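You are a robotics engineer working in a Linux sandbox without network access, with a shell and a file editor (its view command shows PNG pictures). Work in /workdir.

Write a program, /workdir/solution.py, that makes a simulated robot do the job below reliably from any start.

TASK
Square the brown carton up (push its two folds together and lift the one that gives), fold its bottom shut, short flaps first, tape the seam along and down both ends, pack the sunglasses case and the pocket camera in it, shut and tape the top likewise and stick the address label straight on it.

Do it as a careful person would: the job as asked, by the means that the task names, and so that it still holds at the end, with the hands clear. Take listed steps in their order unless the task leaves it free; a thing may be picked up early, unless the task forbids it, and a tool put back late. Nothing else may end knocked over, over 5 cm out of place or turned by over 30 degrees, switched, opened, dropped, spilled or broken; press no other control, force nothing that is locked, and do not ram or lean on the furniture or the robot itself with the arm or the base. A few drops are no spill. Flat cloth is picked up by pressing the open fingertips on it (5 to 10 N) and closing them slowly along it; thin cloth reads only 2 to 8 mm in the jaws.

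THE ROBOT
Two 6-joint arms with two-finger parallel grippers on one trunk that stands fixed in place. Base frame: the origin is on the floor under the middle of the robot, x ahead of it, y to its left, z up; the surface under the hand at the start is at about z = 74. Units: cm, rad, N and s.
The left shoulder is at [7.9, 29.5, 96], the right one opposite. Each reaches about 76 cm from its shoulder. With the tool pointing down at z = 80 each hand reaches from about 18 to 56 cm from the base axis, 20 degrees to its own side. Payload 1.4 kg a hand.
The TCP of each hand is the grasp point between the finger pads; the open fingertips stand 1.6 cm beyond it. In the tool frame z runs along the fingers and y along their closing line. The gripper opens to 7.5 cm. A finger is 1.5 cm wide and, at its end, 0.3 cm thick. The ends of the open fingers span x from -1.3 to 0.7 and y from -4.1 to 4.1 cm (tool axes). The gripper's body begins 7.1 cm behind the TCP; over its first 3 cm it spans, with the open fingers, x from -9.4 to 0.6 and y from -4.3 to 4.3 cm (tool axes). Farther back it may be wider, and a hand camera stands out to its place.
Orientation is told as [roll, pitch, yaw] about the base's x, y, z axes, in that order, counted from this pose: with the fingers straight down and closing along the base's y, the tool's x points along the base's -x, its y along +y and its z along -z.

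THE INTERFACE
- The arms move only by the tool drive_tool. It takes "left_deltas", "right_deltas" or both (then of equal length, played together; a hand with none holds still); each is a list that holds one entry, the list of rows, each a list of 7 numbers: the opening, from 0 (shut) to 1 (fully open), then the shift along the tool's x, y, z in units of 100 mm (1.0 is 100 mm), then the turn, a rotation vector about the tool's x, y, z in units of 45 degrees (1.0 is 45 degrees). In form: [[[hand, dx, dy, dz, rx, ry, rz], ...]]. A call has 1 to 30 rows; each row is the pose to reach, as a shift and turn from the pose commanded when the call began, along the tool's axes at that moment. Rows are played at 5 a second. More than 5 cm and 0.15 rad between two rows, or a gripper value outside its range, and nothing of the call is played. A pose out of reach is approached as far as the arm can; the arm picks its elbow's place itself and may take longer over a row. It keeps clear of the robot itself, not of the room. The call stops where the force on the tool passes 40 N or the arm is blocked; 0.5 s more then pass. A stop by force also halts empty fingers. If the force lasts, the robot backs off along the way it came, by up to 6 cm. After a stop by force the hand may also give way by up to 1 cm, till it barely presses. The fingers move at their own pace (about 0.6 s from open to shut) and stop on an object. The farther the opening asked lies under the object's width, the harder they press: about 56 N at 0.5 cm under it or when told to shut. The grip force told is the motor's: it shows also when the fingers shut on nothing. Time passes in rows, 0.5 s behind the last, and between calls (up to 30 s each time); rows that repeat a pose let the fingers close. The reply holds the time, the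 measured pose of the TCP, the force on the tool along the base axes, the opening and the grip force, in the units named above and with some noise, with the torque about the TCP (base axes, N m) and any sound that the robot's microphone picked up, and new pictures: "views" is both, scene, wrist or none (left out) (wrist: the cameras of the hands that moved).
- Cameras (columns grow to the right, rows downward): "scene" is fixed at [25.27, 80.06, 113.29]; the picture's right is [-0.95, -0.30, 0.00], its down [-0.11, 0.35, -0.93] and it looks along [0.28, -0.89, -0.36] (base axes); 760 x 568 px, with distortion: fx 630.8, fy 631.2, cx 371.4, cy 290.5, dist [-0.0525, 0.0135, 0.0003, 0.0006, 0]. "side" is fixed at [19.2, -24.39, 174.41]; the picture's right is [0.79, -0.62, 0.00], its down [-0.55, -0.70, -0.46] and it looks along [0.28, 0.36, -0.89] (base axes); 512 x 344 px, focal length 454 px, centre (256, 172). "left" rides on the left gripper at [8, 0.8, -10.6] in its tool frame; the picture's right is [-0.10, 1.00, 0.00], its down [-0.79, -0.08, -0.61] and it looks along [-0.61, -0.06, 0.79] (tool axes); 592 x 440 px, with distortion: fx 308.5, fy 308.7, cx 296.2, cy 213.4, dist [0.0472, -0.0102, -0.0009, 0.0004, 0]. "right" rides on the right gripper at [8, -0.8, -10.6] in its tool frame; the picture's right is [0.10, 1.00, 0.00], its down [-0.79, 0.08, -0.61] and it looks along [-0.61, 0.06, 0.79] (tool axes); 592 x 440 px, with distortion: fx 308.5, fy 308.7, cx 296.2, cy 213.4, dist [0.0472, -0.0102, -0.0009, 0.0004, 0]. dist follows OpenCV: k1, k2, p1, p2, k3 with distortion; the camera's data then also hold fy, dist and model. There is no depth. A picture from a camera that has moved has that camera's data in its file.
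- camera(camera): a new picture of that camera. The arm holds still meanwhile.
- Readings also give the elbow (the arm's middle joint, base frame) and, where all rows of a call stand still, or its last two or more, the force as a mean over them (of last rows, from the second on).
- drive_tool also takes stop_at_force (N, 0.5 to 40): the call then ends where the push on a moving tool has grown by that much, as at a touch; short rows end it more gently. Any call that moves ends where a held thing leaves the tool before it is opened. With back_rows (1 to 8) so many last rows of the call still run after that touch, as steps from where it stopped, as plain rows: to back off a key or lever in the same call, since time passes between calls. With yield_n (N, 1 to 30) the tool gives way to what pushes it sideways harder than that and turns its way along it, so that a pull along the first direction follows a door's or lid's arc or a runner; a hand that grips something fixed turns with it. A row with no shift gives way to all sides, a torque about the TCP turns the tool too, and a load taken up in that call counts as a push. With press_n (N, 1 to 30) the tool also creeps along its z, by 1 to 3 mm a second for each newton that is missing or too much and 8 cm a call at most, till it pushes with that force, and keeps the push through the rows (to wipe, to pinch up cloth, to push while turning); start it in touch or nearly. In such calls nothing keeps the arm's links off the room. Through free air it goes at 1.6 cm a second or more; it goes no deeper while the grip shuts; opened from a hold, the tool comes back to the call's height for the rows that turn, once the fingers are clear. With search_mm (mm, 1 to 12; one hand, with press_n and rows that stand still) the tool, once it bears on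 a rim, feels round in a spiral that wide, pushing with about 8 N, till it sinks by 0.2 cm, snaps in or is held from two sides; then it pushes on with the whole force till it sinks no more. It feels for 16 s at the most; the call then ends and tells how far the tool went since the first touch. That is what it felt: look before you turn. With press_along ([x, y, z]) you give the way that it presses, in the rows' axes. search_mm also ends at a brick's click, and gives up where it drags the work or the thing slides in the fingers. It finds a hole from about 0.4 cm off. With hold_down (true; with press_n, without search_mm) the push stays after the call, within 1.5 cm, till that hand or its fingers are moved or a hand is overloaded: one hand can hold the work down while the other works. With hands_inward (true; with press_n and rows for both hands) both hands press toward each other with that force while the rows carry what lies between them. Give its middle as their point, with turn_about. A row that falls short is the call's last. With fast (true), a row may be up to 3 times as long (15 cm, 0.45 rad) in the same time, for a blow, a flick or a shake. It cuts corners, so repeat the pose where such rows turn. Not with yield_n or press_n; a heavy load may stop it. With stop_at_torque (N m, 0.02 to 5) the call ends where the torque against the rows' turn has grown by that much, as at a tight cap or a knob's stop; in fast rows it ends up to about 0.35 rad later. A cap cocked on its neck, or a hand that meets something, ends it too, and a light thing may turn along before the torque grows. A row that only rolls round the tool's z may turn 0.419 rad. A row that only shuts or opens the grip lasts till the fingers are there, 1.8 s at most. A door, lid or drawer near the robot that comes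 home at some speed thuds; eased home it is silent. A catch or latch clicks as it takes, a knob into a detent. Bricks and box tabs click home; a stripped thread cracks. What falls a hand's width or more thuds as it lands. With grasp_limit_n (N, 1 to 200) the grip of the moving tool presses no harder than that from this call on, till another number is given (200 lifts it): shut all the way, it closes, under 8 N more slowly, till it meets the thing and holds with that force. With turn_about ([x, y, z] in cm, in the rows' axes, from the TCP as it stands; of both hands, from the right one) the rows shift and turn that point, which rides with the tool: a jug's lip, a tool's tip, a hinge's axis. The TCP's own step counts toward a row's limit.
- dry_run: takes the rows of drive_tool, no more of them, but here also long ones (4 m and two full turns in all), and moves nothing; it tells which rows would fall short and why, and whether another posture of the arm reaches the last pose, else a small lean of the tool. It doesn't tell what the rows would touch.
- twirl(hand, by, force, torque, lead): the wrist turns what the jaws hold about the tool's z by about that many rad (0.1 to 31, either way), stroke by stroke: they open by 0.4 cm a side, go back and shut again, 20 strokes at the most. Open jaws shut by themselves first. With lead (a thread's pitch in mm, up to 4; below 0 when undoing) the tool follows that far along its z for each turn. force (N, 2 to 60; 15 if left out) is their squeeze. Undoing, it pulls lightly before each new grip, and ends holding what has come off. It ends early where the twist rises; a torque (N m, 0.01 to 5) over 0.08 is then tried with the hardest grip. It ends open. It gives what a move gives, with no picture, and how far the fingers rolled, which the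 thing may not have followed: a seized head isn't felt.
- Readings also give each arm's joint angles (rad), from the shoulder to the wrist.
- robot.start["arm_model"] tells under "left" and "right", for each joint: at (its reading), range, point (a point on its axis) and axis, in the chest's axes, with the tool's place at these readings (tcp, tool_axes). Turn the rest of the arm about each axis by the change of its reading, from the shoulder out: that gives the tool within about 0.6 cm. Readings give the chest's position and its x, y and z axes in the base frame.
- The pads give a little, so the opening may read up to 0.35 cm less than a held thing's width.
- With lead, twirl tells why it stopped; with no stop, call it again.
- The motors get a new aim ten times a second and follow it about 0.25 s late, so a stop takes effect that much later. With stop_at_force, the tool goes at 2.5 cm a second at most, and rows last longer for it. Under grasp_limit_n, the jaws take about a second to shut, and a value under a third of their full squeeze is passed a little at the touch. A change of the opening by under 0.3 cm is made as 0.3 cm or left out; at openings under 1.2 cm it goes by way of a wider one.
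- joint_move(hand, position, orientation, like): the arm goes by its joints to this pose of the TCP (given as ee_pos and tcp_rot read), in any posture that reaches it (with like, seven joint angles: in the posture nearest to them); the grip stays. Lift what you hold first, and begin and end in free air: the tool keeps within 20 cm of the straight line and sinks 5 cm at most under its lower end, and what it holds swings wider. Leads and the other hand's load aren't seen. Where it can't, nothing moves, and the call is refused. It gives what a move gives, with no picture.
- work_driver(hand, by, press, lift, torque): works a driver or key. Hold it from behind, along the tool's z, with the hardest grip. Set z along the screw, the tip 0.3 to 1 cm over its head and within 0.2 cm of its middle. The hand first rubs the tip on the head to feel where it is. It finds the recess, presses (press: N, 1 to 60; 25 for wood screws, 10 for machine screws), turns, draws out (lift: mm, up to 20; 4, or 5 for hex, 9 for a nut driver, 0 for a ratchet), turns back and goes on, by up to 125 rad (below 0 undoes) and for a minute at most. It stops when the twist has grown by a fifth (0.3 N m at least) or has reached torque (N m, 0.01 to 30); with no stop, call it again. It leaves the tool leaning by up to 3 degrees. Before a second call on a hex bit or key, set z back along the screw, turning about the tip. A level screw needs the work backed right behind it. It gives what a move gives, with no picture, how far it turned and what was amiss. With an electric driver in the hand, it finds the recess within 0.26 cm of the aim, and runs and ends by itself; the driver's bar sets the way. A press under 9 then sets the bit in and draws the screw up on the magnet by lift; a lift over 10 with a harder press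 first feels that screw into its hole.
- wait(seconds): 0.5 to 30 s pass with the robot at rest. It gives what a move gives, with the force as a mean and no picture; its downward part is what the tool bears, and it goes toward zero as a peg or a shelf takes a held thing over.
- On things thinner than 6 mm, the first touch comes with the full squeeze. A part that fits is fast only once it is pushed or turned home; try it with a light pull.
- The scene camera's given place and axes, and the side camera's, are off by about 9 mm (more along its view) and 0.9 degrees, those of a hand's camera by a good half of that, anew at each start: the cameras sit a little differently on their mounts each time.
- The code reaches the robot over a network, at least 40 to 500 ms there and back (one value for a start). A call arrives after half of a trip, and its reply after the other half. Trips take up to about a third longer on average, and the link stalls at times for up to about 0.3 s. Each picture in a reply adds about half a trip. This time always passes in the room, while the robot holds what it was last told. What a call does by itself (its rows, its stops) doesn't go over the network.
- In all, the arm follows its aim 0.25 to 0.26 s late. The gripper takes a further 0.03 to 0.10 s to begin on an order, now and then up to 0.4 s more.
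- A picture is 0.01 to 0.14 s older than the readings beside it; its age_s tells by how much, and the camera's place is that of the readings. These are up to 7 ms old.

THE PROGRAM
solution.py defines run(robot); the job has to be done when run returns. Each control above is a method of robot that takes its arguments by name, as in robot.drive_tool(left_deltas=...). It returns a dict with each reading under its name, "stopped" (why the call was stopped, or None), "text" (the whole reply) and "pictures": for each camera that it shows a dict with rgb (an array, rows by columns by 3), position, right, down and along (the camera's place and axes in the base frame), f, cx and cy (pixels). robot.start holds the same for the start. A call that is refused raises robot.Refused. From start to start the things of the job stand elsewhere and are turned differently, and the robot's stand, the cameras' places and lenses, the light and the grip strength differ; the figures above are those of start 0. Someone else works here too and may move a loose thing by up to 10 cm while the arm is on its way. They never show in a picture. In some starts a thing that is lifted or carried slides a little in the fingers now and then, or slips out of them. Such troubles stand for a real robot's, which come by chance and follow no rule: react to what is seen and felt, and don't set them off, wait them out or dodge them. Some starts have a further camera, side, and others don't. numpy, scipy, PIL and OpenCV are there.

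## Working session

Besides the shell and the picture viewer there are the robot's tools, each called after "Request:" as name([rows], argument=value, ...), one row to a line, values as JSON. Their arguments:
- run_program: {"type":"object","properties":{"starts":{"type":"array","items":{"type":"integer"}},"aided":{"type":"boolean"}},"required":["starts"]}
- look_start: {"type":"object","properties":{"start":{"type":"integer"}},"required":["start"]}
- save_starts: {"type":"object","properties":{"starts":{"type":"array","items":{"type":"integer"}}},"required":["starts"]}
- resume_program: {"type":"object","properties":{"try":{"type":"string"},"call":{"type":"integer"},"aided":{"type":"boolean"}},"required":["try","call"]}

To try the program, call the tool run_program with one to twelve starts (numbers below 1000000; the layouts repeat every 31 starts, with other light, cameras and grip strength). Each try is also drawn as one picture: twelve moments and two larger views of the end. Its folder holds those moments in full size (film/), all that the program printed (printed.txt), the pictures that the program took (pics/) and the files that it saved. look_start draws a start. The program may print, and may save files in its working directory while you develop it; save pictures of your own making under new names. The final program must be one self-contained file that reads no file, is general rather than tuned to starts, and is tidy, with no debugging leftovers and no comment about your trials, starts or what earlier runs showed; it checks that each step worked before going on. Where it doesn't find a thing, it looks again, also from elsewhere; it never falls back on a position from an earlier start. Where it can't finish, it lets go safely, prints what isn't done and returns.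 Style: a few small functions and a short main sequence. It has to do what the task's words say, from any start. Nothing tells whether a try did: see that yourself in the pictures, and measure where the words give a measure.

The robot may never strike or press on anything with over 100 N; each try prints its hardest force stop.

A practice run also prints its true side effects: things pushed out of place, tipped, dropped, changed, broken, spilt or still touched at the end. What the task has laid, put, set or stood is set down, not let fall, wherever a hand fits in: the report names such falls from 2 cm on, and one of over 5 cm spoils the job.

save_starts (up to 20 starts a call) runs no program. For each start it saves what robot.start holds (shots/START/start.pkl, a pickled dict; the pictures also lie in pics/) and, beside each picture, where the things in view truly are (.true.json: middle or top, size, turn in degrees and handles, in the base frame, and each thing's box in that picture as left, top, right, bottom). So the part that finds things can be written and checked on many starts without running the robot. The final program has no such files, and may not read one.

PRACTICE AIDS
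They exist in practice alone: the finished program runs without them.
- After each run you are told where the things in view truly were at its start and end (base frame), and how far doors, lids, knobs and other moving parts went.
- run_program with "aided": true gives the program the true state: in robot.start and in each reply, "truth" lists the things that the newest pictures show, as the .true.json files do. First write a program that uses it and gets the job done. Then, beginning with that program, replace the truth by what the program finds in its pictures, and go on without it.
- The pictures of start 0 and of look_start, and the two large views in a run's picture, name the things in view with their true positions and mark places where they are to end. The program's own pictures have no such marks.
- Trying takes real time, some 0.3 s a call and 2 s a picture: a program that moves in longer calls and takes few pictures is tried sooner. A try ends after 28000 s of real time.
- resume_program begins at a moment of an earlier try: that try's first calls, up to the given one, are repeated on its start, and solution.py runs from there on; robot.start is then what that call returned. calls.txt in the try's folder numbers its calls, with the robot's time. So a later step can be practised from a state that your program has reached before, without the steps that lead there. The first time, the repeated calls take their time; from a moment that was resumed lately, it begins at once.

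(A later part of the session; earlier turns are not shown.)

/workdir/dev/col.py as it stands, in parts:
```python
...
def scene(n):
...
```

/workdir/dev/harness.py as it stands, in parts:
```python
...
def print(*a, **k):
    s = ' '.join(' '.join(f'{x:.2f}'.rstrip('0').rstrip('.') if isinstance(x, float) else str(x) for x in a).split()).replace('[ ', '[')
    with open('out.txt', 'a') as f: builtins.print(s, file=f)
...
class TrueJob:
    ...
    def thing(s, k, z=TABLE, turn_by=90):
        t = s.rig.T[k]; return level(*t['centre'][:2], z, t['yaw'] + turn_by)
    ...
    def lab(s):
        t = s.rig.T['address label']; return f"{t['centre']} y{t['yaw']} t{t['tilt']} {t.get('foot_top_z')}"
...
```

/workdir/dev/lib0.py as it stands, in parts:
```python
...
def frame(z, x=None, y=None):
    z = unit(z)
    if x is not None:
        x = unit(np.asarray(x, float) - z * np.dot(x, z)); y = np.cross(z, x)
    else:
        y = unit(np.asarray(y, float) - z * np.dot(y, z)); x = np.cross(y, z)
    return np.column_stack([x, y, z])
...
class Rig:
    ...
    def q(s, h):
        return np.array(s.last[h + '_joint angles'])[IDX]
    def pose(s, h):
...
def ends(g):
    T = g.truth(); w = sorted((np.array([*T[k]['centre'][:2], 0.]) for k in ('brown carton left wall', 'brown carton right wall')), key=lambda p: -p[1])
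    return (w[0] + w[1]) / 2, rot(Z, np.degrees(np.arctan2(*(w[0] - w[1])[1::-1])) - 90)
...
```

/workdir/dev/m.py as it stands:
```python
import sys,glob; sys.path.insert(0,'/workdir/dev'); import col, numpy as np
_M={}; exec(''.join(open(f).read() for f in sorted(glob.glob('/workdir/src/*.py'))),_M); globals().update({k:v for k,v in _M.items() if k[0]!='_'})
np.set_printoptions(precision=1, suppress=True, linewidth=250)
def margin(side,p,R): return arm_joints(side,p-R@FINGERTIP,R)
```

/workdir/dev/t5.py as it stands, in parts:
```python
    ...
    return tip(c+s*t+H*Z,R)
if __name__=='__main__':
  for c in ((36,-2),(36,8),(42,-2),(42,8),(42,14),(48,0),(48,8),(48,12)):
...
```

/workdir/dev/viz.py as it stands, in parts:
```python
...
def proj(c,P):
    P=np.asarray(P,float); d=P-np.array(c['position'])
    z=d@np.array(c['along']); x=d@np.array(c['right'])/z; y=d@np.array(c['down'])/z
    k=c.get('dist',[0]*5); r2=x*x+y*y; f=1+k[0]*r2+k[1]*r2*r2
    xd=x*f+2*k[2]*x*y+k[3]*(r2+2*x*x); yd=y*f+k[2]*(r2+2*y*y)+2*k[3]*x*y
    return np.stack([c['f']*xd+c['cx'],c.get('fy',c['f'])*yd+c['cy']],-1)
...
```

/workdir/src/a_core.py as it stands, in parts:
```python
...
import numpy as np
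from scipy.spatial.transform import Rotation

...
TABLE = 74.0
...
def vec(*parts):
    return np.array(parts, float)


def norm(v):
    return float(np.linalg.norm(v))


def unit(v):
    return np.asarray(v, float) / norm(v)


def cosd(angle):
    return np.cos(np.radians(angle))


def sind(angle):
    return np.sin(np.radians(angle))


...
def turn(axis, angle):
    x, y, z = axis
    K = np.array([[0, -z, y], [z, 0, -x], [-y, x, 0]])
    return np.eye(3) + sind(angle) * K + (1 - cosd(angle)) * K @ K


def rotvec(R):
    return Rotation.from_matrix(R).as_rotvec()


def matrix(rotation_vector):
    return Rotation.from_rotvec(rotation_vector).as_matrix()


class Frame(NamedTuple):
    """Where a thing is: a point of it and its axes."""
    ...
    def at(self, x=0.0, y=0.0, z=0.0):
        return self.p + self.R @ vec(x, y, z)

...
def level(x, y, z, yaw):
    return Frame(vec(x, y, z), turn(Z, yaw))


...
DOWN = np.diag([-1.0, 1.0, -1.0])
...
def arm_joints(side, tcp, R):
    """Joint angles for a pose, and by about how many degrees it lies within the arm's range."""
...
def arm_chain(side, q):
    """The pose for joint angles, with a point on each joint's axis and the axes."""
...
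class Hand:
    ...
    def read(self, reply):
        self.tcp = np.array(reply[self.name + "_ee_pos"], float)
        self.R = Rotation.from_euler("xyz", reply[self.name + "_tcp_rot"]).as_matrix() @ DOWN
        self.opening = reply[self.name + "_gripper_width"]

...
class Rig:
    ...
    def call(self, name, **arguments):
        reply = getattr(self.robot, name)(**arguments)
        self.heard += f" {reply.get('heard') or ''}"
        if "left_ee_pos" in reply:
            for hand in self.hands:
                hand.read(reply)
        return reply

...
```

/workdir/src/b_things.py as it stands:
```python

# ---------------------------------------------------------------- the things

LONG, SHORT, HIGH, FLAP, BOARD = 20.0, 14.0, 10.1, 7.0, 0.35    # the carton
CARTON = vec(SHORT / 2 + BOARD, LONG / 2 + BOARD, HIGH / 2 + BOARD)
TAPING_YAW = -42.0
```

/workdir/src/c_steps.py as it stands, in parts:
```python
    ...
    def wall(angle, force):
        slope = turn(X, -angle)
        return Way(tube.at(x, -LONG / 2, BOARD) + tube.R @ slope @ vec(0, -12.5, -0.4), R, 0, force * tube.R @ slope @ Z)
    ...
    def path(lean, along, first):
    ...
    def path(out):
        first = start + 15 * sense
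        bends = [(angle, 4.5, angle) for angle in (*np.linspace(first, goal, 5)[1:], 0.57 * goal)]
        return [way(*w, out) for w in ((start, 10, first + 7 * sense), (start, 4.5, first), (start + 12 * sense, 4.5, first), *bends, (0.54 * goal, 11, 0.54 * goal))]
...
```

View /workdir/tmp/m.png

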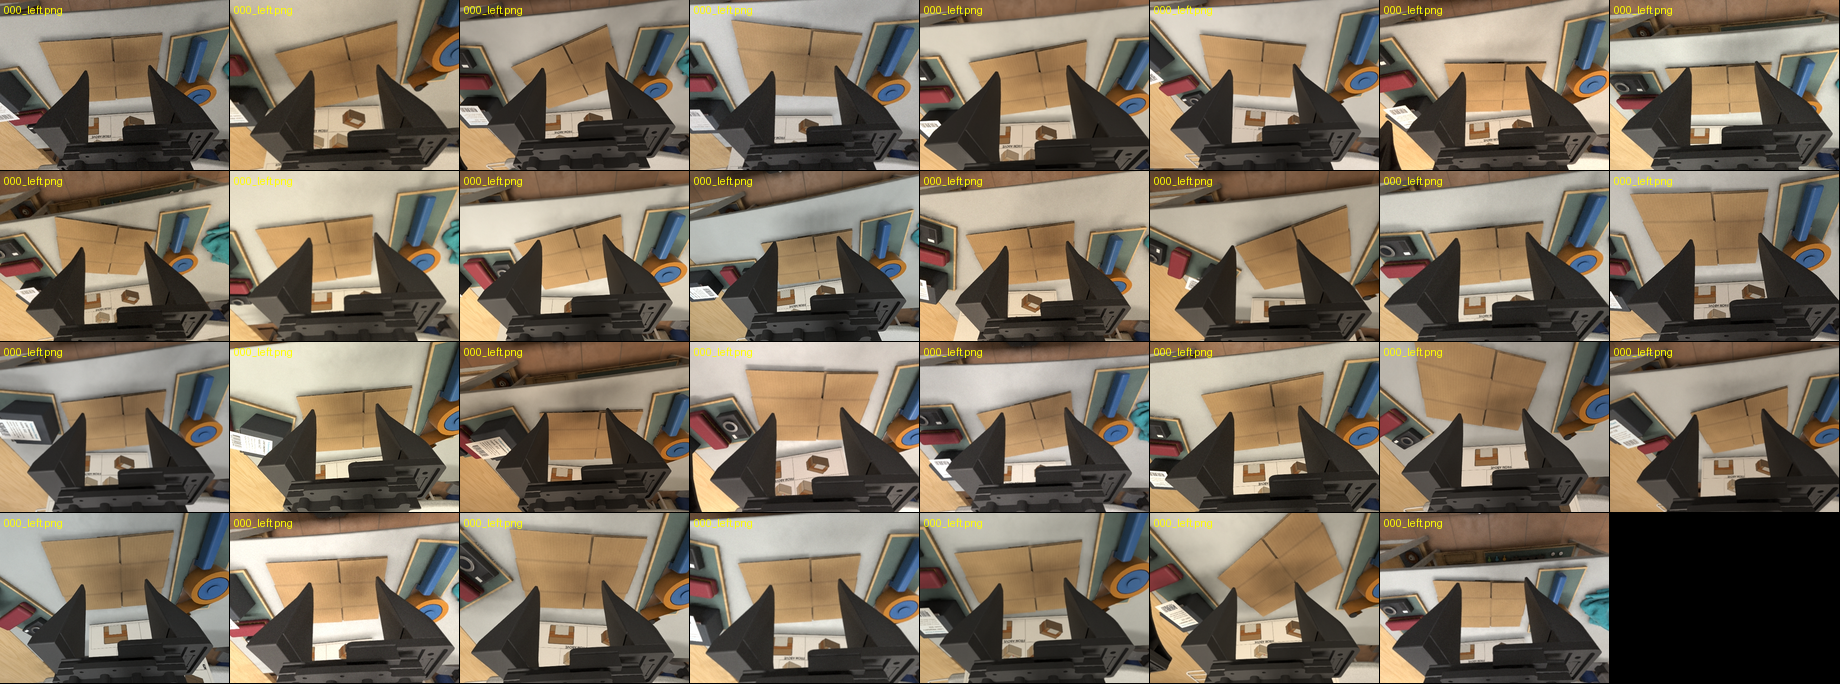

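```bash
cd /workdir; cat > src/b1_sight.py <<'E'


# ---------------------------------------------------------------- seeing

# Each colour is a line between two shades (log red/green, log blue/green), with a width.
COLOURS = {"card": ((0.20, -0.42), (0.38, -0.80), 0.19), "tape": ((0.42, -1.02), (0.62, -1.50), 0.20),
           "red": ((0.80, 0.12), (1.30, 0.25), 0.35), "blue": ((-0.35, 0.36), (-0.65, 0.60), 0.27),
           "green": ((-0.20, -0.08), (-0.36, -0.10), 0.14)}


def soft(value):
    """A smooth step from 0 to 1 where the value turns positive."""
    return 0.5 + 0.5 * np.tanh(value)


def sample(image, points):
    """The values of an image at points (column, row), and nothing outside it."""
    return map_coordinates(image, (points[..., 1], points[..., 0]), order=1, cval=np.nan)


class Part(NamedTuple):
    """A convex piece of a thing."""
    colour: str
    corners: np.ndarray


def block(colour, frame, xs, ys, zs):
    return Part(colour, frame.p + np.array(list(itertools.product(xs, ys, zs))) @ frame.R.T)


class Edges(NamedTuple):
    """Points on an outline, as mixes of the parts' corners, and where a picture shows them."""
    mix: np.ndarray
    normal: np.ndarray
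    pixel: np.ndarray
    weight: np.ndarray

    def misses(self, view, corners, camera=None):
        return ((view.project(self.mix @ corners, camera) - self.pixel) * self.normal).sum(1) * self.weight


def corners_of(parts):
    return np.vstack([part.corners for part in parts])


class View:
    """A picture from a hand's camera, free of distortion, with the place it was taken from."""

    def __init__(self, picture, camera):
        self.camera, self.focal, self.centre = camera, vec(picture["f"], picture.get("fy", picture["f"])), vec(picture["cx"], picture["cy"])
        K = np.array([[self.focal[0], 0, self.centre[0]], [0, self.focal[1], self.centre[1]], [0, 0, 1]])
        self.rgb = cv2.undistort(np.asarray(picture["rgb"], np.uint8), K, np.array(picture.get("dist", np.zeros(5)), float))
        levels = np.log(cv2.GaussianBlur(self.rgb.astype(np.float32), (0, 0), 0.7) + 3)
        self.shade, self.light = levels[..., ::2] - levels[..., 1:2], levels[..., 1]
        self.maps = {}

    def balance(self, grey=None):
        """Take out the colour cast, which the table's grey shows."""
        if grey is None:
            pale = (self.light > np.percentile(self.light, 55)) & (np.abs(self.shade).max(2) < 0.25)
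            grey = np.median(self.shade[pale], 0), np.median(self.light[pale])
        self.shade, self.light = self.shade - grey[0], self.light - grey[1]
        return grey

    def likeness(self, colour):
        if colour not in self.maps:
            a, b, width = map(np.float32, COLOURS[colour])
            share = ((self.shade - a) @ (b - a) / ((b - a) @ (b - a))).clip(0, 1)
            off = np.linalg.norm(self.shade - a - share[..., None] * (b - a), axis=2)
            self.maps[colour] = soft(3 - 3 * off / width) * soft(6 * (self.light + 1.7))
        return self.maps[colour]

    def project(self, points, camera=None):
        local = (camera or self.camera).local(points)
        return self.centre + self.focal * local[..., :2] / local[..., 2:].clip(1.5)

    def cover(self, parts, camera=None):
        mask = np.zeros(self.light.shape, np.uint8)
        for part in parts:
            cv2.fillConvexPoly(mask, cv2.convexHull(np.int32(16 * self.project(part.corners, camera))), 1, shift=4)
        return mask

    def outline(self, parts, colour, camera=None, spacing=0.7):
        """Points along the outline of the parts of a colour: mixes of corners, outward normals and pixels."""
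        corners, mixes, normals, first = corners_of(parts), [], [], 0
        pixels, single = self.project(corners, camera), np.eye(len(corners))
        for part in parts:
            if part.colour == colour:
                ring = first + cv2.convexHull(np.float32(pixels[first:first + len(part.corners)]), returnPoints=False)[:, 0]
                for a, b in zip(ring, np.roll(ring, -1)):
                    count = int(norm(corners[b] - corners[a]) / spacing + 0.5)
                    shares = (np.arange(count)[:, None] + 0.5) / max(count, 1)
                    mixes.append((1 - shares) * single[a] + shares * single[b])
                    normals += [unit((pixels[b] - pixels[a])[::-1] * (1, -1))] * count
            first += len(part.corners)
        mix, normal = np.vstack(mixes), np.reshape(normals, (-1, 2))
        pixel = self.project(mix @ corners, camera)
        covered = self.cover([part for part in parts if part.colour == colour], camera)
        keep = ~(sample(np.float32(covered), pixel + 2.5 * normal) > 0.3)
        return mix[keep], normal[keep], pixel[keep]

    def edges(self, parts, reach, camera=None):
        """Where, within some pixels of the parts' outline, their colour ends."""
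        found, steps = [], np.arange(-reach - 2, reach + 2.1, 0.5)
        for colour in sorted({part.colour for part in parts}):
            mix, normal, pixel = self.outline(parts, colour, camera)
            line = pixel[:, None] + steps[:, None] * normal[:, None]
            inside, clear = sample(self.likeness(colour), line), sample(self.clear, line)
            fall = np.nan_to_num((inside[:, :-8] - inside[:, 8:]) * clear[:, 8:]).clip(0)
            offsets = steps[4:-4]
            best = offsets[(fall * np.exp(-0.5 * (offsets / reach) ** 2)).argmax(1)]
            slope = np.nan_to_num(inside[:, 3:-5] - inside[:, 5:-3]).clip(0) * (abs(offsets - best[:, None]) <= 2) + 1e-9
            strength = (fall * (offsets == best[:, None])).sum(1)
            found.append((mix, normal, pixel + (slope @ offsets / slope.sum(1))[:, None] * normal, strength * (strength > 0.35)))
        return Edges(*map(np.concatenate, zip(*found)))


def solve(misses, start, spread, guess=None, scale=1.0, rounds=3):
    """The numbers that make the misses least, staying within about spread of the guess and ignoring gross misses."""
    numbers, spread = np.array(start, float), np.array(spread, float)
    guess = numbers if guess is None else guess
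    for _ in range(rounds):
        now = misses(numbers)
        slopes = np.column_stack([(misses(numbers + 1e-3 * nudge) - now) * 1e3 for nudge in np.diag(spread)])
        step = np.zeros(len(numbers))
        for _ in range(4):
            trust = slopes.T / (scale ** 2 + (now + slopes @ step) ** 2)
            step = -np.linalg.solve(trust @ slopes + np.eye(len(step)), trust @ now + (numbers - guess) / spread)
        numbers = numbers + step * spread
    return numbers
E
cat > src/b2_models.py <<'E'


def flat_parts(flat):
    """The flat carton's two layers. Its frame lies under the middle of the front wall."""
    reach = (-HIGH / 2 - FLAP, HIGH / 2 + FLAP)
    inner = (-HIGH / 2 - FLAP + BOARD, HIGH / 2 + FLAP - BOARD)
    right, middle = -LONG / 2 - SHORT, LONG / 2 - SHORT
    return [block("card", flat, reach, (-LONG / 2, LONG / 2), (0, BOARD)),
            block("card", Frame(flat.at(y=-LONG / 2, z=BOARD), flat.R @ turn(X, -2)), inner, (-SHORT, 0), (-BOARD, 0)),
            block("card", Frame(flat.at(y=LONG / 2, z=BOARD), flat.R @ turn(X, -2)), inner, (-SHORT, 0), (0, BOARD)),
            block("card", flat, reach, (right, middle), (0.84, 0.84 + BOARD))]
E
sed -i 's/^from scipy.spatial.transform import Rotation/from scipy.ndimage import map_coordinates\nfrom scipy.spatial.transform import Rotation/' src/a_core.py
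git -C /workdir status >/dev/null 2>&1 || echo nogit; mv src/b_things.py src/b0_things.py; ls src
cat > dev/p.py <<'E'
# helpers for offline perception work
from m import *
import json, pickle, os, cv2
def replies(run):
    f=open(run+'/replies.pkl','rb'); R={}
    while True:
        try: n,r=pickle.load(f); R[n]=r
        except EOFError: return R
def picture(path):
    c=json.load(open(path.replace('.png','.json'))); c['rgb']=cv2.imread(path)[:,:,::-1].copy(); return c
def camframe(c): return Frame(np.array(c['position'],float), Rotation.from_matrix(np.column_stack([c['right'],c['down'],c['along']])).as_matrix())
def toolframe(r,name): return Frame(np.array(r[name+'_ee_pos']), Rotation.from_euler('xyz', r[name+'_tcp_rot']).as_matrix() @ DOWN)
def draw(view, E=None, parts=None, camera=None, s=2):
    im=cv2.resize(view.rgb,None,fx=s,fy=s,interpolation=cv2.INTER_CUBIC)
    def dot(p,c): cv2.circle(im,tuple(np.int32(((np.clip(p,-1e4,1e4)+0.5)*s-0.5)*16).tolist()),16,c,-1,cv2.LINE_AA,4)
    if parts:
        for col in {p.colour for p in parts}:
            for p in view.outline(parts,col,camera)[2]: dot(p,(0,255,255))
    if E is not None:
        for p,w in zip(E.pixel,E.weight):
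            if w>0: dot(p,(255,0,255))
    return im
def sheet(name, ims, cols):
    ims=list(ims); ims+= [np.zeros_like(ims[0])]*(-len(ims)%cols)
    cv2.imwrite(name,np.vstack([np.hstack(ims[i:i+cols]) for i in range(0,len(ims),cols)])[:,:,::-1])
E
cat > dev/c1.py <<'E'
from p import *
import sys
out={}
for st in (3,15,26):
    run=f'/workdir/runs/059_start{st}'; R=replies(run); T=scene_T=col.scene(st)
    flat=level(*T['c'][:2],TABLE,T['yaw']); parts=flat_parts(flat); C=corners_of(parts); ims=[]
    for name in ('left','right'):
        grey=None
        for f in sorted(glob.glob(f'{run}/pics/*_{name}.png')):
            n=int(os.path.basename(f)[:3]); c=picture(f); v=View(c,camframe(c)); grey=v.balance(grey); v.clear=soft(6*(v.light+1.0))
            if n<16: continue
            def cam(p): return Frame(v.camera.p+v.camera.R@p[3:], v.camera.R@matrix(np.radians(p[:3])))
            # coarse
            best=(-1,None); L=cv2.GaussianBlur(v.likeness('card'),(0,0),1.5); sh=np.stack(np.meshgrid(np.arange(-48,49,3.),np.arange(-48,49,3.)),-1).reshape(-1,2)
            for roll in np.arange(-8,9,2):
                mix,nm,px=v.outline(parts,'card',cam(vec(0,0,roll,0,0,0)),1.5); P=px[None]+sh[:,None]
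                s=np.nan_to_num((sample(L,P-4*nm)-sample(L,P+4*nm))*sample(v.clear,P+4*nm)).sum(1); k=s.argmax()
                if s[k]>best[0]: best=(s[k],vec(np.degrees(sh[k,1]/330),-np.degrees(sh[k,0]/330),roll,0,0,0))
            p=best[1]
            for reach in (14,8,5,3,3):
                E=v.edges(parts,reach,cam(p)); p=solve(lambda p:E.misses(v,C,cam(p)),p,(5,5,5,2,2,2),np.zeros(6),scale=reach/4)
            m=E.misses(v,C,cam(p))[E.weight>0]
            r=R[max(k for k in R if k<n and 'left_ee_pos' in R[k])]
            out[st,name,n]=dict(E=E,p=p,camera=v.camera,fit=cam(p),tool=toolframe(r,name),flat=flat,q=r[name+'_joint angles'],count=len(m),rms=np.sqrt(np.mean(m**2)),med=np.median(abs(m)))
            if st==26 and len(ims)<6: ims.append(draw(v,E,parts,cam(p),1))
    o=[d for k,d in out.items() if k[0]==st]; print(st,[d['count'] for d in o],np.round([d['med']*10 for d in o]).astype(int))
    if ims: sheet('/workdir/tmp/m.png',ims,3)
pickle.dump({k:{a:(tuple(b) if isinstance(b,tuple) else b) for a,b in d.items()} for k,d in out.items()},open('/workdir/tmp/cal.pkl','wb'))
E
cd dev; time python3 c1.py
```

```text
nogit
a_core.py
b0_things.py
b1_sight.py
b2_models.py
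c_steps.py
d_taping.py
e_packing.py
f_label.py
3 [194, 196, 189, 200, 201, 162, 159, 151, 168, 164, 163, 180, 150, 224, 142, 129, 164, 204, 145, 211, 199, 188, 157, 172, 147, 150] [7 4 4 5 5 2 2 2 2 3 4 2 2 3 2 3 3 4 3 4 4 5 3 3 2 2]
15 [201, 160, 131, 122, 115, 163, 165, 143, 132, 124, 137, 160, 191, 153, 153, 178, 152, 205, 167, 153, 146, 190, 188, 199, 162, 149, 221, 190, 164, 127, 179, 185, 193, 201, 146, 172, 190, 175, 156, 180, 205, 155, 154, 151, 155, 213, 150, 180, 131, 176, 138, 141] [2 3 1 3 3 1 2 2 1 2 3 2 3 2 3 4 3 5 5 4 4 3 5 4 3 2 4 2 3 3 1 4 3 4 2 3 3 3 2 4 5 4 4 4 5 3 3 3 3 4 2 2]
26 [251, 190, 252, 197, 165, 161, 156, 166, 167, 214, 218, 219, 219, 182, 171, 183, 184, 152, 150, 201, 168, 127, 165, 165, 135, 141, 174, 161, 181, 141, 149, 154, 134, 169, 161, 182, 164, 192, 154, 164, 154, 147, 132, 156, 153, 156, 178, 172, 180, 144, 156, 186] [5 4 4 4 2 2 2 2 4 4 4 4 4 3 5 4 3 2 2 2 4 2 4 3 2 2 2 1 2 2 2 3 2 3 2 2 3 4 3 2 3 3 2 4 6 4 5 4 3 3 3 2]
real	0m27.389s
user	0m25.989s
sys	0m1.039s
```

View /workdir/tmp/m.png

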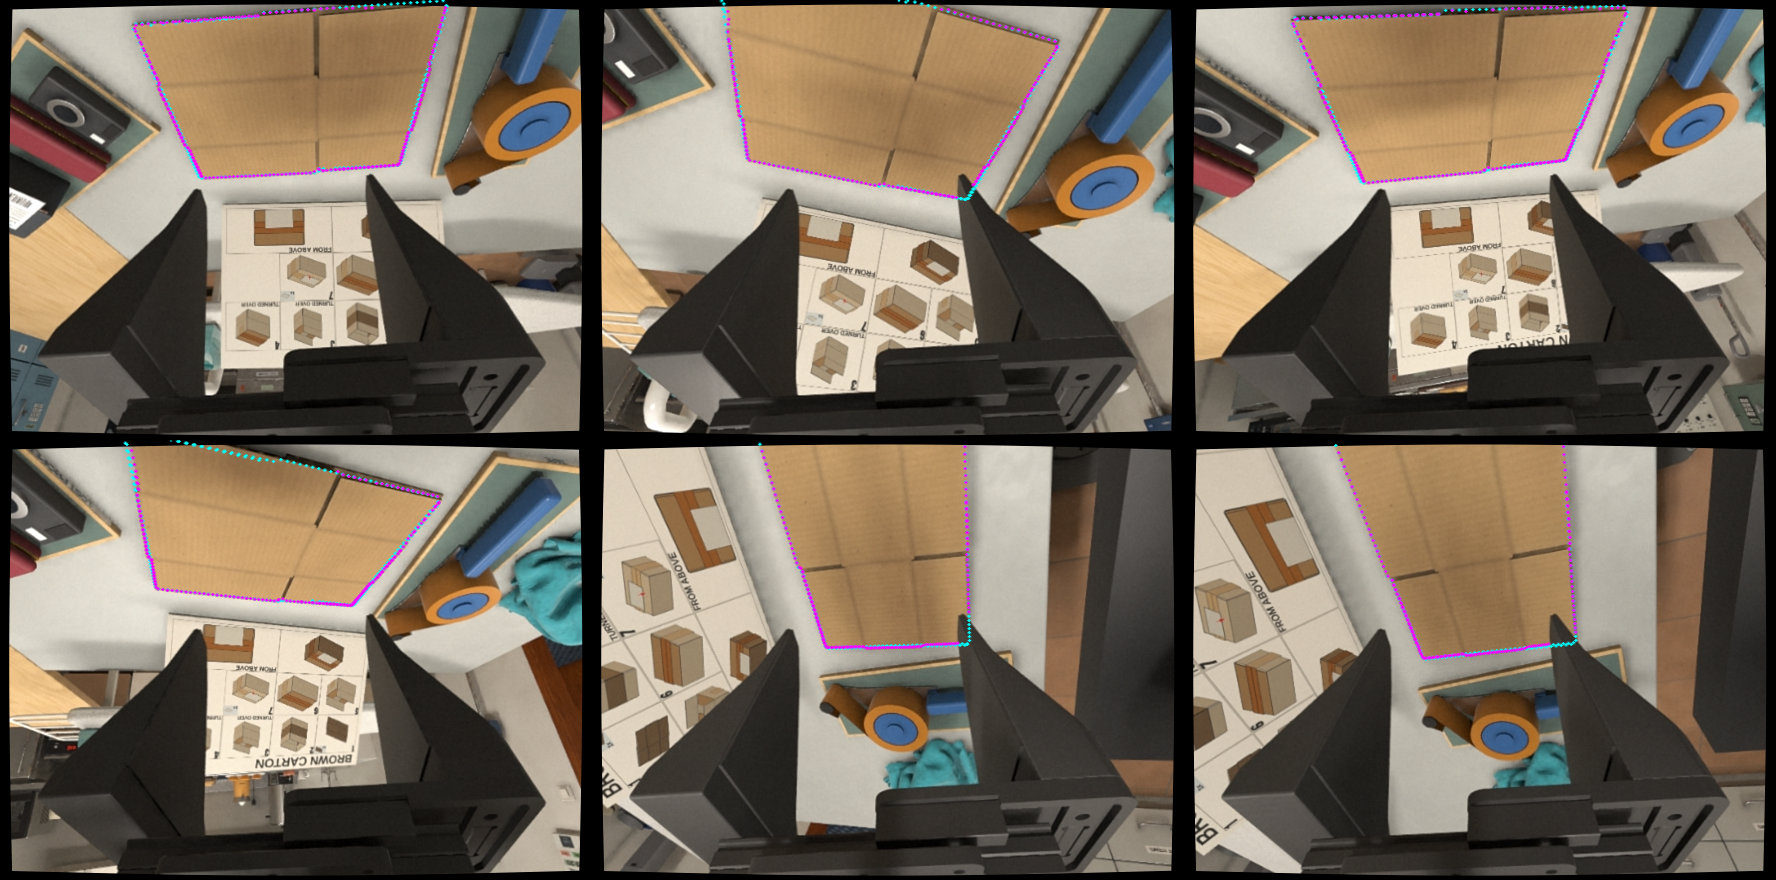

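```bash
cd /workdir/dev; cat > c2.py <<'E'
from p import *
import sys
from scipy.optimize import least_squares
np.set_printoptions(precision=2)
D=pickle.load(open('/workdir/tmp/cal.pkl','rb'))
class V:
    focal=vec(308.5,308.7); centre=vec(296.2,213.4); project=View.project
def load(st):
    L=[]
    for (s,name,n),d in D.items():
        if s!=st: continue
        side=1 if name=='left' else -1; t=Frame(*d['tool']); cam=Frame(*d['camera']); q=arm_joints(side,t.p,t.R)[0]
        tcp,R,pts,axes=arm_chain(side,q); E=Edges(*d['E']); k=E.weight>0
        L.append(dict(n=n,side=side,t=t,cam=cam,q=q,pts=pts,axes=axes,E=Edges(*(a[k] for a in E)),p=d['p'],flat=Frame(*d['flat']),mount=Frame(t.local(cam.p),t.R.T@cam.R),fit=Frame(*d['fit'])))
    for a,b in zip(L,L[1:]): b['dq']=np.sign(b['q']-a['q']) if a['side']==b['side'] else np.zeros(6)
    L[0]['dq']=np.zeros(6)
    for d in L:   # gravity torques, N cm
        P=d['pts']; t=d['t']; masses=[((P[1]+P[2])/2,1.47,2),((P[2]+P[3])/2,0.98,3),((P[3]+P[4])/2,0.47,4),(P[4],0.4,5),(t.at(-4.4,0,-9),0.75,6)]
        d['g']=np.array([sum(np.cross(d['axes'][j],c-P[j])@(-9.81*m*Z) for c,m,k in masses if k>j) for j in range(6)])
    return L
def true_tool(d,dq):
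    tcp,R=arm_chain(d['side'],d['q']+dq)[:2]; return Frame(tcp,R)
def camera(d,dq,m):
    t=true_tool(d,dq); M=d['mount']; return Frame(t.p+t.R@(M.p+m[3:]),t.R@M.R@matrix(np.radians(m[:3])))
if __name__=='__main__':
  for st in (3,15,26):
    L=load(st); sides=sorted({d['side'] for d in L})[::-1]; f0=L[0]['flat']
    print('== start',st, 'raw err deg',np.mean([norm(d['p'][:3]) for d in L]).round(2))
    for kind in ('off','off+g','off+g+b'):
        nper={'off':12,'off+g':18,'off+g+b':24}[kind]
        def unpack(x,d):
            a=x[3+nper*sides.index(d['side']):][:nper]; dq=a[:6].copy()
            if nper>12: dq+=a[12:18]*d['g']/vec(500,500,500,100,100,100)
            if nper>18: dq+=a[18:24]*d['dq']
            return dq,a[6:12]
        def res(x):
            C=corners_of(flat_parts(level(f0.p[0]+x[0],f0.p[1]+x[1],TABLE,f0.yaw+x[2])))
            return np.concatenate([d['E'].misses(V(),C,camera(d,*unpack(x,d))) for d in L])
        sp=np.r_[[1,1,1] if len(sides)>1 else [.1,.1,.3],np.tile(np.r_[[3]*6,[.5]*3,[.4]*3,[2]*6,[1]*6][:nper],len(sides))]
        x=solve(res,np.zeros(len(sp)),sp,scale=3,rounds=3); x=solve(res,x,sp,np.zeros(len(sp)),scale=1,rounds=3); r=res(x)
        print(kind,'med',np.median(abs(r)).round(2),'p90',np.percentile(abs(r),90).round(2),'carton',x[:3])
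        for i,s in enumerate(sides): a=x[3+nper*i:][:nper]; print('   ',s,*[a[j:j+6] for j in range(0,nper,6)])
E
time python3 c2.py
```

```text
== start 3 raw err deg 3.29
off med 0.92 p90 2.65 carton [ 0.79 -0.28  0.38]
    1 [ 1.22  0.65 -3.17  2.45  0.41 -0.38] [ 0.12  1.2  -1.93 -0.16 -0.37  0.37]
off+g med 0.93 p90 2.53 carton [ 0.32 -0.13  0.21]
    1 [ 1.21 -1.36  3.36  0.06  0.33 -0.22] [ 0.12  1.01 -1.7  -0.07 -0.29 -0.51] [ 0.    0.63 -2.95  0.64 -1.23  0.  ]
off+g+b med 0.87 p90 2.44 carton [ 0.51 -0.19  0.31]
    1 [ 1.04 -0.01  0.4   1.54  0.52 -0.58] [ 0.19  1.24 -2.18 -0.07 -0.34 -0.08] [ 0.    0.23 -2.13  0.26 -0.39  0.  ] [-0.17  0.02 -0.01 -0.13 -0.04  0.06]
== start 15 raw err deg 3.27
off med 1.04 p90 3.76 carton [0.58 1.23 1.07]
    1 [ 1.66  0.02 -0.35  0.18 -0.15  0.1 ] [-0.53  0.2  -0.29  0.02  0.    0.04]
    -1 [-0.62  3.83 -5.05  3.31  0.69 -1.41] [-0.6  -0.22  1.65 -0.12 -0.26  0.14]
off+g med 1.01 p90 3.69 carton [0.56 1.01 0.79]
    1 [ 1.31 -0.13 -1.92  0.6  -0.11  0.18] [-0.55  0.26 -0.3   0.04 -0.01  0.31] [0.   0.08 0.94 0.27 0.41 0.  ]
    -1 [-0.79  3.59 -8.08  4.49  0.76 -1.83] [-0.56 -0.15  1.4  -0.06 -0.23  0.32] [ 0.   -0.03  2.38 -0.78  0.82  0.  ]
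off+g+b med 0.97 p90 3.65 carton [0.49 1.02 0.85]
    1 [ 1.33 -0.07 -3.26  0.94 -0.17  0.02] [-0.48  0.34 -0.48  0.04  0.01  0.24] [ 0.    0.06  2.04 -0.14  0.62  0.  ] [ 0.05  0.06  0.05 -0.06  0.07 -0.04]
    -1 [-0.66  3.05 -7.49  4.29  0.75 -1.81] [-0.47 -0.19  1.37 -0.14 -0.27  0.31] [ 0.    0.11  2.24 -0.63  0.81  0.  ] [ 0.17 -0.04 -0.07  0.    0.12  0.21]
== start 26 raw err deg 4.7
off med 1.47 p90 5.92 carton [ 0.43 -1.12 -1.61]
    1 [-0.77  0.7   0.19 -0.17 -0.6   0.03] [ 0.3   2.21 -3.12 -0.14  0.23  0.14]
    -1 [ 0.46 -3.77  4.43 -3.89 -0.29  1.32] [-2.25 -1.17  1.58  0.64  0.07  0.86]
off+g med 1.32 p90 5.18 carton [0.95 1.35 0.94]
    1 [ 2.8  -0.26 -7.96  1.58 -0.37 -0.44] [ 0.42  2.12 -2.7  -0.13  0.12  0.61] [ 0.    0.62  6.34 -0.34  2.38  0.  ]
    -1 [ 0.86  3.85 -6.79 -3.43  0.54  1.68] [-1.88 -0.63  0.07  0.92 -0.09  1.07] [ 0.   -1.99  6.07 -3.28 -3.99  0.  ]
off+g+b med 1.16 p90 5.3 carton [0.84 0.9  0.1 ]
    1 [ 2.17 -0.32 -7.82  1.41 -0.4  -0.58] [ 0.5   2.04 -2.61 -0.13  0.14  0.53] [ 0.    0.64  6.39 -0.34  1.84  0.  ] [ 0.02 -0.05 -0.09 -0.07 -0.08 -0.08]
    -1 [ 0.55  3.43 -6.34 -1.91  0.21  1.96] [-1.64 -0.51  1.12  1.14  0.11  0.95] [ 0.   -1.96  5.19 -4.   -1.48  0.  ] [-0.17  0.23  0.27 -0.04  0.23  0.6 ]
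real	0m13.509s
user	0m17.866s
sys	0m0.177s
```

```bash
cd /workdir/dev; cat > c3.py <<'E'
# bundle adjustment with SIFT + carton edges -> tmp/ba.pkl (precise camera poses)
from c2 import *
from scipy.sparse import lil_matrix, coo_matrix
from scipy.sparse.linalg import spsolve
from scipy.sparse.csgraph import connected_components
import scipy.sparse as sp
out={}
def skew(v): return np.array([[0,-v[2],v[1]],[v[2],0,-v[0]],[-v[1],v[0],0]])
for st in map(int,sys.argv[1:]):
    L=load(st); sift=cv2.SIFT_create(2500,contrastThreshold=0.015)
    for name,side in (('left',1),('right',-1)):
        G=[d for d in L if d['side']==side]
        if not G: continue
        for d in G:
            c=picture(f"/workdir/runs/059_start{st}/pics/{d['n']:03d}_{name}.png"); d['im']=cv2.cvtColor(View(c,None).rgb,cv2.COLOR_RGB2GRAY); d['f']=vec(c['f'],c['fy']); d['c']=vec(c['cx'],c['cy'])
        mask=cv2.erode(np.uint8(np.percentile([d['im'] for d in G],60,axis=0)>95),np.ones((13,13)))
        for d in G:
            kp,de=sift.detectAndCompute(cv2.resize(d['im'],None,fx=2,fy=2,interpolation=cv2.INTER_CUBIC),cv2.resize(mask,None,fx=2,fy=2))
            d['xy']=(np.array([k.pt for k in kp])+0.25)/2-0.5; de=np.sqrt(de/de.sum(1,keepdims=True)); d['de']=de; d['ray']=np.c_[(d['xy']-d['c'])/d['f'],np.ones(len(kp))]
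    off=np.cumsum([0]+[len(d['xy']) for d in L]); ed=[]
    for i,a in enumerate(L):
        for j,b in enumerate(L[:i]):
            S=a['de']@b['de'].T; k=S.argmax(1); s1=S.max(1); back=S.argmax(0); S[np.arange(len(k)),k]=0; s2=S.max(1)
            ok=np.flatnonzero((np.sqrt((2-2*s1).clip(0))<0.72*np.sqrt(2-2*s2))&(back[k]==np.arange(len(k))))
            if len(ok)<15: continue
            Em,inl=cv2.findEssentialMat(a['ray'][ok,:2],b['ray'][k[ok],:2],np.eye(3),cv2.RANSAC,0.999,1/308)
            if inl is None or inl.sum()<15: continue
            ok=ok[inl[:,0]>0]; ra=a['ray'][ok]@a['fit'].R.T; rb=b['ray'][k[ok]]@b['fit'].R.T; t=unit(a['fit'].p-b['fit'].p)
            good=abs(np.cross(ra,rb)@t)<0.06
            ed+=[(off[i]+u,off[j]+k[u]) for u in ok[good]]
    ed=np.array(ed); nc,lab=connected_components(coo_matrix((np.ones(len(ed)),ed.T),shape=(off[-1],)*2),directed=False)
    cam=np.searchsorted(off,np.arange(off[-1]),'right')-1; ray=np.vstack([d['ray'] for d in L]); P=[]; obs=[]
    order=np.argsort(lab); 
    for g in np.split(order,np.flatnonzero(np.diff(lab[order]))+1):
        if len(g)<3 or len(set(cam[g]))<len(g): continue
        A=np.zeros((3,3)); b=np.zeros(3); ds=[]
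        for o in g: F=L[cam[o]]['fit']; u=unit(F.R@ray[o]); M=np.eye(3)-np.outer(u,u); A+=M; b+=M@F.p; ds.append(u)
        if np.linalg.eigvalsh(A)[0]<0.004*len(g): continue
        p=np.linalg.solve(A,b); l=np.array([L[cam[o]]['fit'].local(p) for o in g])
        if l[:,2].min()<12 or abs(l[:,:2]/l[:,2:]-ray[g,:2]).max()>0.05: continue
        obs+=[(cam[o],len(P),*ray[o,:2]) for o in g]; P.append(p)
    P=np.array(P); obs=np.array(obs); ci,pi=obs[:,0].astype(int),obs[:,1].astype(int); n=len(L)
    Cp=np.array([d['fit'].p for d in L]); CR=np.array([d['fit'].R for d in L]); C=corners_of(flat_parts(L[0]['flat']))
    for it in range(25):
        l=np.einsum('ni,nij->nj',P[pi]-Cp[ci],CR[ci]); r=308*(l[:,:2]/l[:,2:]-obs[:,2:]); sc=max(0.4,4*0.7**it)
        w=np.sqrt(1/(sc**2+(r**2).sum(1)))
        def jac(l): 
            J=np.zeros((len(l),2,3)); J[:,0,0]=J[:,1,1]=308/l[:,2]; J[:,:,2]=-308*l[:,:2]/l[:,2:]**2; return J
        J=jac(l); JP=np.einsum('nak,njk->naj',J,CR[ci]); JR=np.cross(J,l[:,None]); B=np.concatenate([JR,-JP,JP],2)*w[:,None,None]
        rows=np.repeat(np.arange(2*len(l)),9); cols=np.repeat(np.c_[6*ci[:,None]+np.arange(6),6*n+3*pi[:,None]+np.arange(3)],2,0).ravel()
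        A=coo_matrix((B.ravel(),(rows,cols)),shape=(2*len(l),6*n+P.size)).tocsr(); H=(A.T@A).tolil(); g=A.T@(r*w[:,None]).ravel(); me=[]
        for i,d in enumerate(L):
            E=d['E']; l=(E.mix@C-Cp[i])@CR[i]; m=((d['c']+d['f']*l[:,:2]/l[:,2:]-E.pixel)*E.normal).sum(1); me+=list(m); J=np.einsum('na,nak->nk',E.normal,jac(l)); K=np.c_[np.cross(J,l),-J@CR[i].T]; ww=0.05/(0.5+m*m)
            H[6*i:6*i+6,6*i:6*i+6]+=(K.T*ww)@K; g[6*i:6*i+6]+=(K.T*ww)@m
        s=-spsolve((H.tocsc()+sp.eye(len(g))*1e-3).tocsc(),g); c=s[:6*n].reshape(n,6); Cp+=c[:,3:]; CR=np.array([R@matrix(a[:3]) for R,a in zip(CR,c)]); P+=s[6*n:].reshape(-1,3)
    print(st,'points',len(P),'obs/view',np.bincount(ci,minlength=n).min(),np.median(np.bincount(ci)),'med px',np.median(np.linalg.norm(r,axis=1)).round(2),'edges',np.median(np.abs(me)).round(2),np.percentile(np.abs(me),90).round(2))
    dd=np.array([[norm(Cp[i]-d['fit'].p),np.degrees(norm(rotvec(CR[i].T@d['fit'].R)))] for i,d in enumerate(L)]); print('  edge-only pose vs BA: med',np.median(dd,0),'max',dd.max(0))
    pickle.dump((Cp,CR,np.bincount(ci,minlength=n),P),open(f'/workdir/tmp/ba{st}.pkl','wb'))
E
(time python3 c3.py 3 15 > ../tmp/a.txt 2>&1 &  python3 c3.py 26; wait); cat ../tmp/a.txt
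```

```text
26 points 1577 obs/view 26 209.5 med px 0.24 edges 0.54 1.91
  edge-only pose vs BA: med [0.74 0.88] max [4.   3.89]
3 points 815 obs/view 37 177.5 med px 0.25 edges 0.52 1.87
  edge-only pose vs BA: med [0.64 0.72] max [2.27 2.87]
15 points 1331 obs/view 7 148.0 med px 0.24 edges 0.55 1.94
  edge-only pose vs BA: med [0.87 0.92] max [2.98 2.8 ]
real	2m17.913s
user	2m11.114s
sys	0m6.904s
```

```bash
cd /workdir/dev; cat > c4.py <<'E'
from c2 import *
import matplotlib; matplotlib.use('Agg'); import matplotlib.pyplot as plt
def data(st):
    L=load(st); Cp,CR,cnt,P=pickle.load(open(f'/workdir/tmp/ba{st}.pkl','rb'))
    for d,p,R,c in zip(L,Cp,CR,cnt): d['ba']=Frame(p,R); d['cnt']=c
    return [d for d in L if d['cnt']>40]
def gauge(F,g):
    c=vec(41,10,74); G=matrix(np.radians(g[:3])); return Frame(c+G@(F.p-c)*(1+g[6]/100)+g[3:6],G@F.R)
def fit(L,basis,spread,verbose=True,tag=''):
    sides=sorted({d['side'] for d in L})[::-1]; nb=len(spread); nper=nb+6
    for d in L: d['B']=basis(d)
    def res(x):
        o=[]
        for d in L:
            a=x[7+nper*sides.index(d['side']):][:nper]; c=camera(d,d['B']@a[6:],a[:6]); b=gauge(d['ba'],x[:7])
            o.append(np.r_[np.degrees(rotvec(b.R@c.R.T)),b.p-c.p])
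        return np.ravel(o)
    sp=np.r_[[.5,.5,.5,.3,.3,.3,1],np.tile(np.r_[[.5]*3,[.4]*3,spread],len(sides))]
    x=solve(res,np.zeros(len(sp)),sp,scale=2,rounds=2); x=solve(res,x,sp,np.zeros(len(sp)),scale=.15,rounds=3); r=res(x).reshape(-1,6)
    for i,s in enumerate(sides):
        k=[d['side']==s for d in L]; a=x[7+nper*i:][:nper]
        print(tag,s,'rms',np.sqrt((r[k]**2).mean(0)),*([a[j:j+6] for j in range(0,nper,6)] if verbose else []))
    if verbose: print('   gauge',x[:7])
    return x,r
I=np.eye(6)
if __name__=='__main__':
  for st in (3,15,26):
    L=data(st); print('== start',st,len(L))
    fit(L,lambda d:I,[3]*6,tag='off')
    fit(L,lambda d:np.c_[I,np.diag(d['g']/vec(500,500,500,100,100,100))],[3]*6+[2]*6,False,tag='off+g')
    fit(L,lambda d:np.c_[I,np.diag(d['dq'])],[3]*6+[1]*6,False,tag='off+b')
    fit(L,lambda d:np.c_[I,np.diag(np.sign(d['g'].round()))],[3]*6+[1]*6,False,tag='off+sg')
    fit(L,lambda d:np.c_[I,np.diag(sind(d['q'])),np.diag(cosd(d['q']))],[3]*18,False,tag='off+sin')
    fit(L,lambda d:np.c_[I,np.diag(sind(d['q'])),np.diag(cosd(d['q'])),np.diag(sind(2*d['q'])),np.diag(cosd(2*d['q']))],[3]*30,False,tag='off+sin2')
E
time python3 c4.py
```

```text
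Traceback (most recent call last):
  File "/workdir/dev/c4.py", line 2, in <module>
    import matplotlib; matplotlib.use('Agg'); import matplotlib.pyplot as plt
    ^^^^^^^^^^^^^^^^^
ModuleNotFoundError: No module named 'matplotlib'

real	0m0.872s
user	0m0.748s
sys	0m0.145s
```

```bash
cd /workdir/dev; sed -i '/matplotlib/d' c4.py; time python3 c4.py
```

```text
== start 3 25
off 1 rms [0.38 0.47 0.17 0.22 0.22 0.13] [ 0.07  1.48 -1.71  0.1  -0.18  0.02] [ 0.57  0.15 -0.66  0.6   0.11  0.24]
   gauge [-0.57  0.55  0.08  0.   -0.03  0.07 -1.85]
off+g 1 rms [0.38 0.39 0.17 0.18 0.21 0.13]
off+b 1 rms [0.3  0.47 0.18 0.21 0.22 0.14]
off+sg 1 rms [0.44 0.47 0.18 0.21 0.22 0.12]
off+sin 1 rms [0.38 0.4  0.16 0.17 0.21 0.12]
off+sin2 1 rms [0.34 0.39 0.16 0.17 0.21 0.11]
== start 15 48
off 1 rms [0.21 0.18 0.15 0.49 0.29 0.37] [ 0.25  0.77 -0.59 -0.27 -0.04 -0.01] [-0.13  0.1  -0.51  0.29 -0.05  0.14]
off -1 rms [0.72 0.64 0.63 0.59 0.41 0.54] [-0.62 -0.96  1.72 -0.5  -0.24 -0.07] [-1.03  2.8  -2.63  2.09  1.05 -1.5 ]
   gauge [ 0.04  0.48 -0.21  0.3   0.45 -0.27  0.61]
off+g 1 rms [0.24 0.16 0.16 0.5  0.29 0.37]
off+g -1 rms [0.61 0.68 0.62 0.56 0.4  0.57]
off+b 1 rms [0.23 0.17 0.15 0.47 0.29 0.36]
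off+b -1 rms [0.68 0.65 0.66 0.57 0.41 0.6 ]
off+sg 1 rms [0.2  0.17 0.15 0.49 0.3  0.36]
off+sg -1 rms [0.61 0.63 0.81 0.6  0.32 0.5 ]
off+sin 1 rms [0.29 0.17 0.15 0.44 0.29 0.36]
off+sin -1 rms [0.63 0.61 0.63 0.51 0.38 0.58]
off+sin2 1 rms [0.25 0.19 0.14 0.44 0.28 0.37]
off+sin2 -1 rms [0.48 0.81 0.74 0.5  0.44 0.59]
== start 26 50
off 1 rms [0.77 0.61 0.41 0.22 0.23 0.31] [ 0.44  1.89 -1.58  0.09  0.03  0.63] [ 1.4   1.02 -1.95  2.23 -0.99  1.29]
off -1 rms [0.43 1.49 0.21 0.4  0.59 0.96] [-0.63  0.28  0.11  0.53 -0.03  0.22] [ 0.43 -0.67 -0.83 -1.43  0.42  0.83]
   gauge [-0.36 -0.11  0.12  0.36  0.11 -0.    0.57]
off+g 1 rms [0.76 0.51 0.39 0.24 0.23 0.31]
off+g -1 rms [0.41 1.44 0.2  0.38 0.6  1.05]
off+b 1 rms [0.63 0.59 0.39 0.18 0.18 0.29]
off+b -1 rms [0.44 1.56 0.21 0.3  0.65 0.95]
off+sg 1 rms [0.74 0.59 0.4  0.22 0.22 0.31]
off+sg -1 rms [0.46 1.38 0.2  0.35 0.59 0.97]
off+sin 1 rms [0.67 0.52 0.35 0.17 0.17 0.28]
off+sin -1 rms [0.38 1.4  0.2  0.4  0.58 1.01]
off+sin2 1 rms [0.71 0.49 0.31 0.15 0.18 0.28]
off+sin2 -1 rms [0.44 1.54 0.2  0.43 0.54 0.85]
real	0m27.903s
user	0m28.659s
sys	0m0.076s
```

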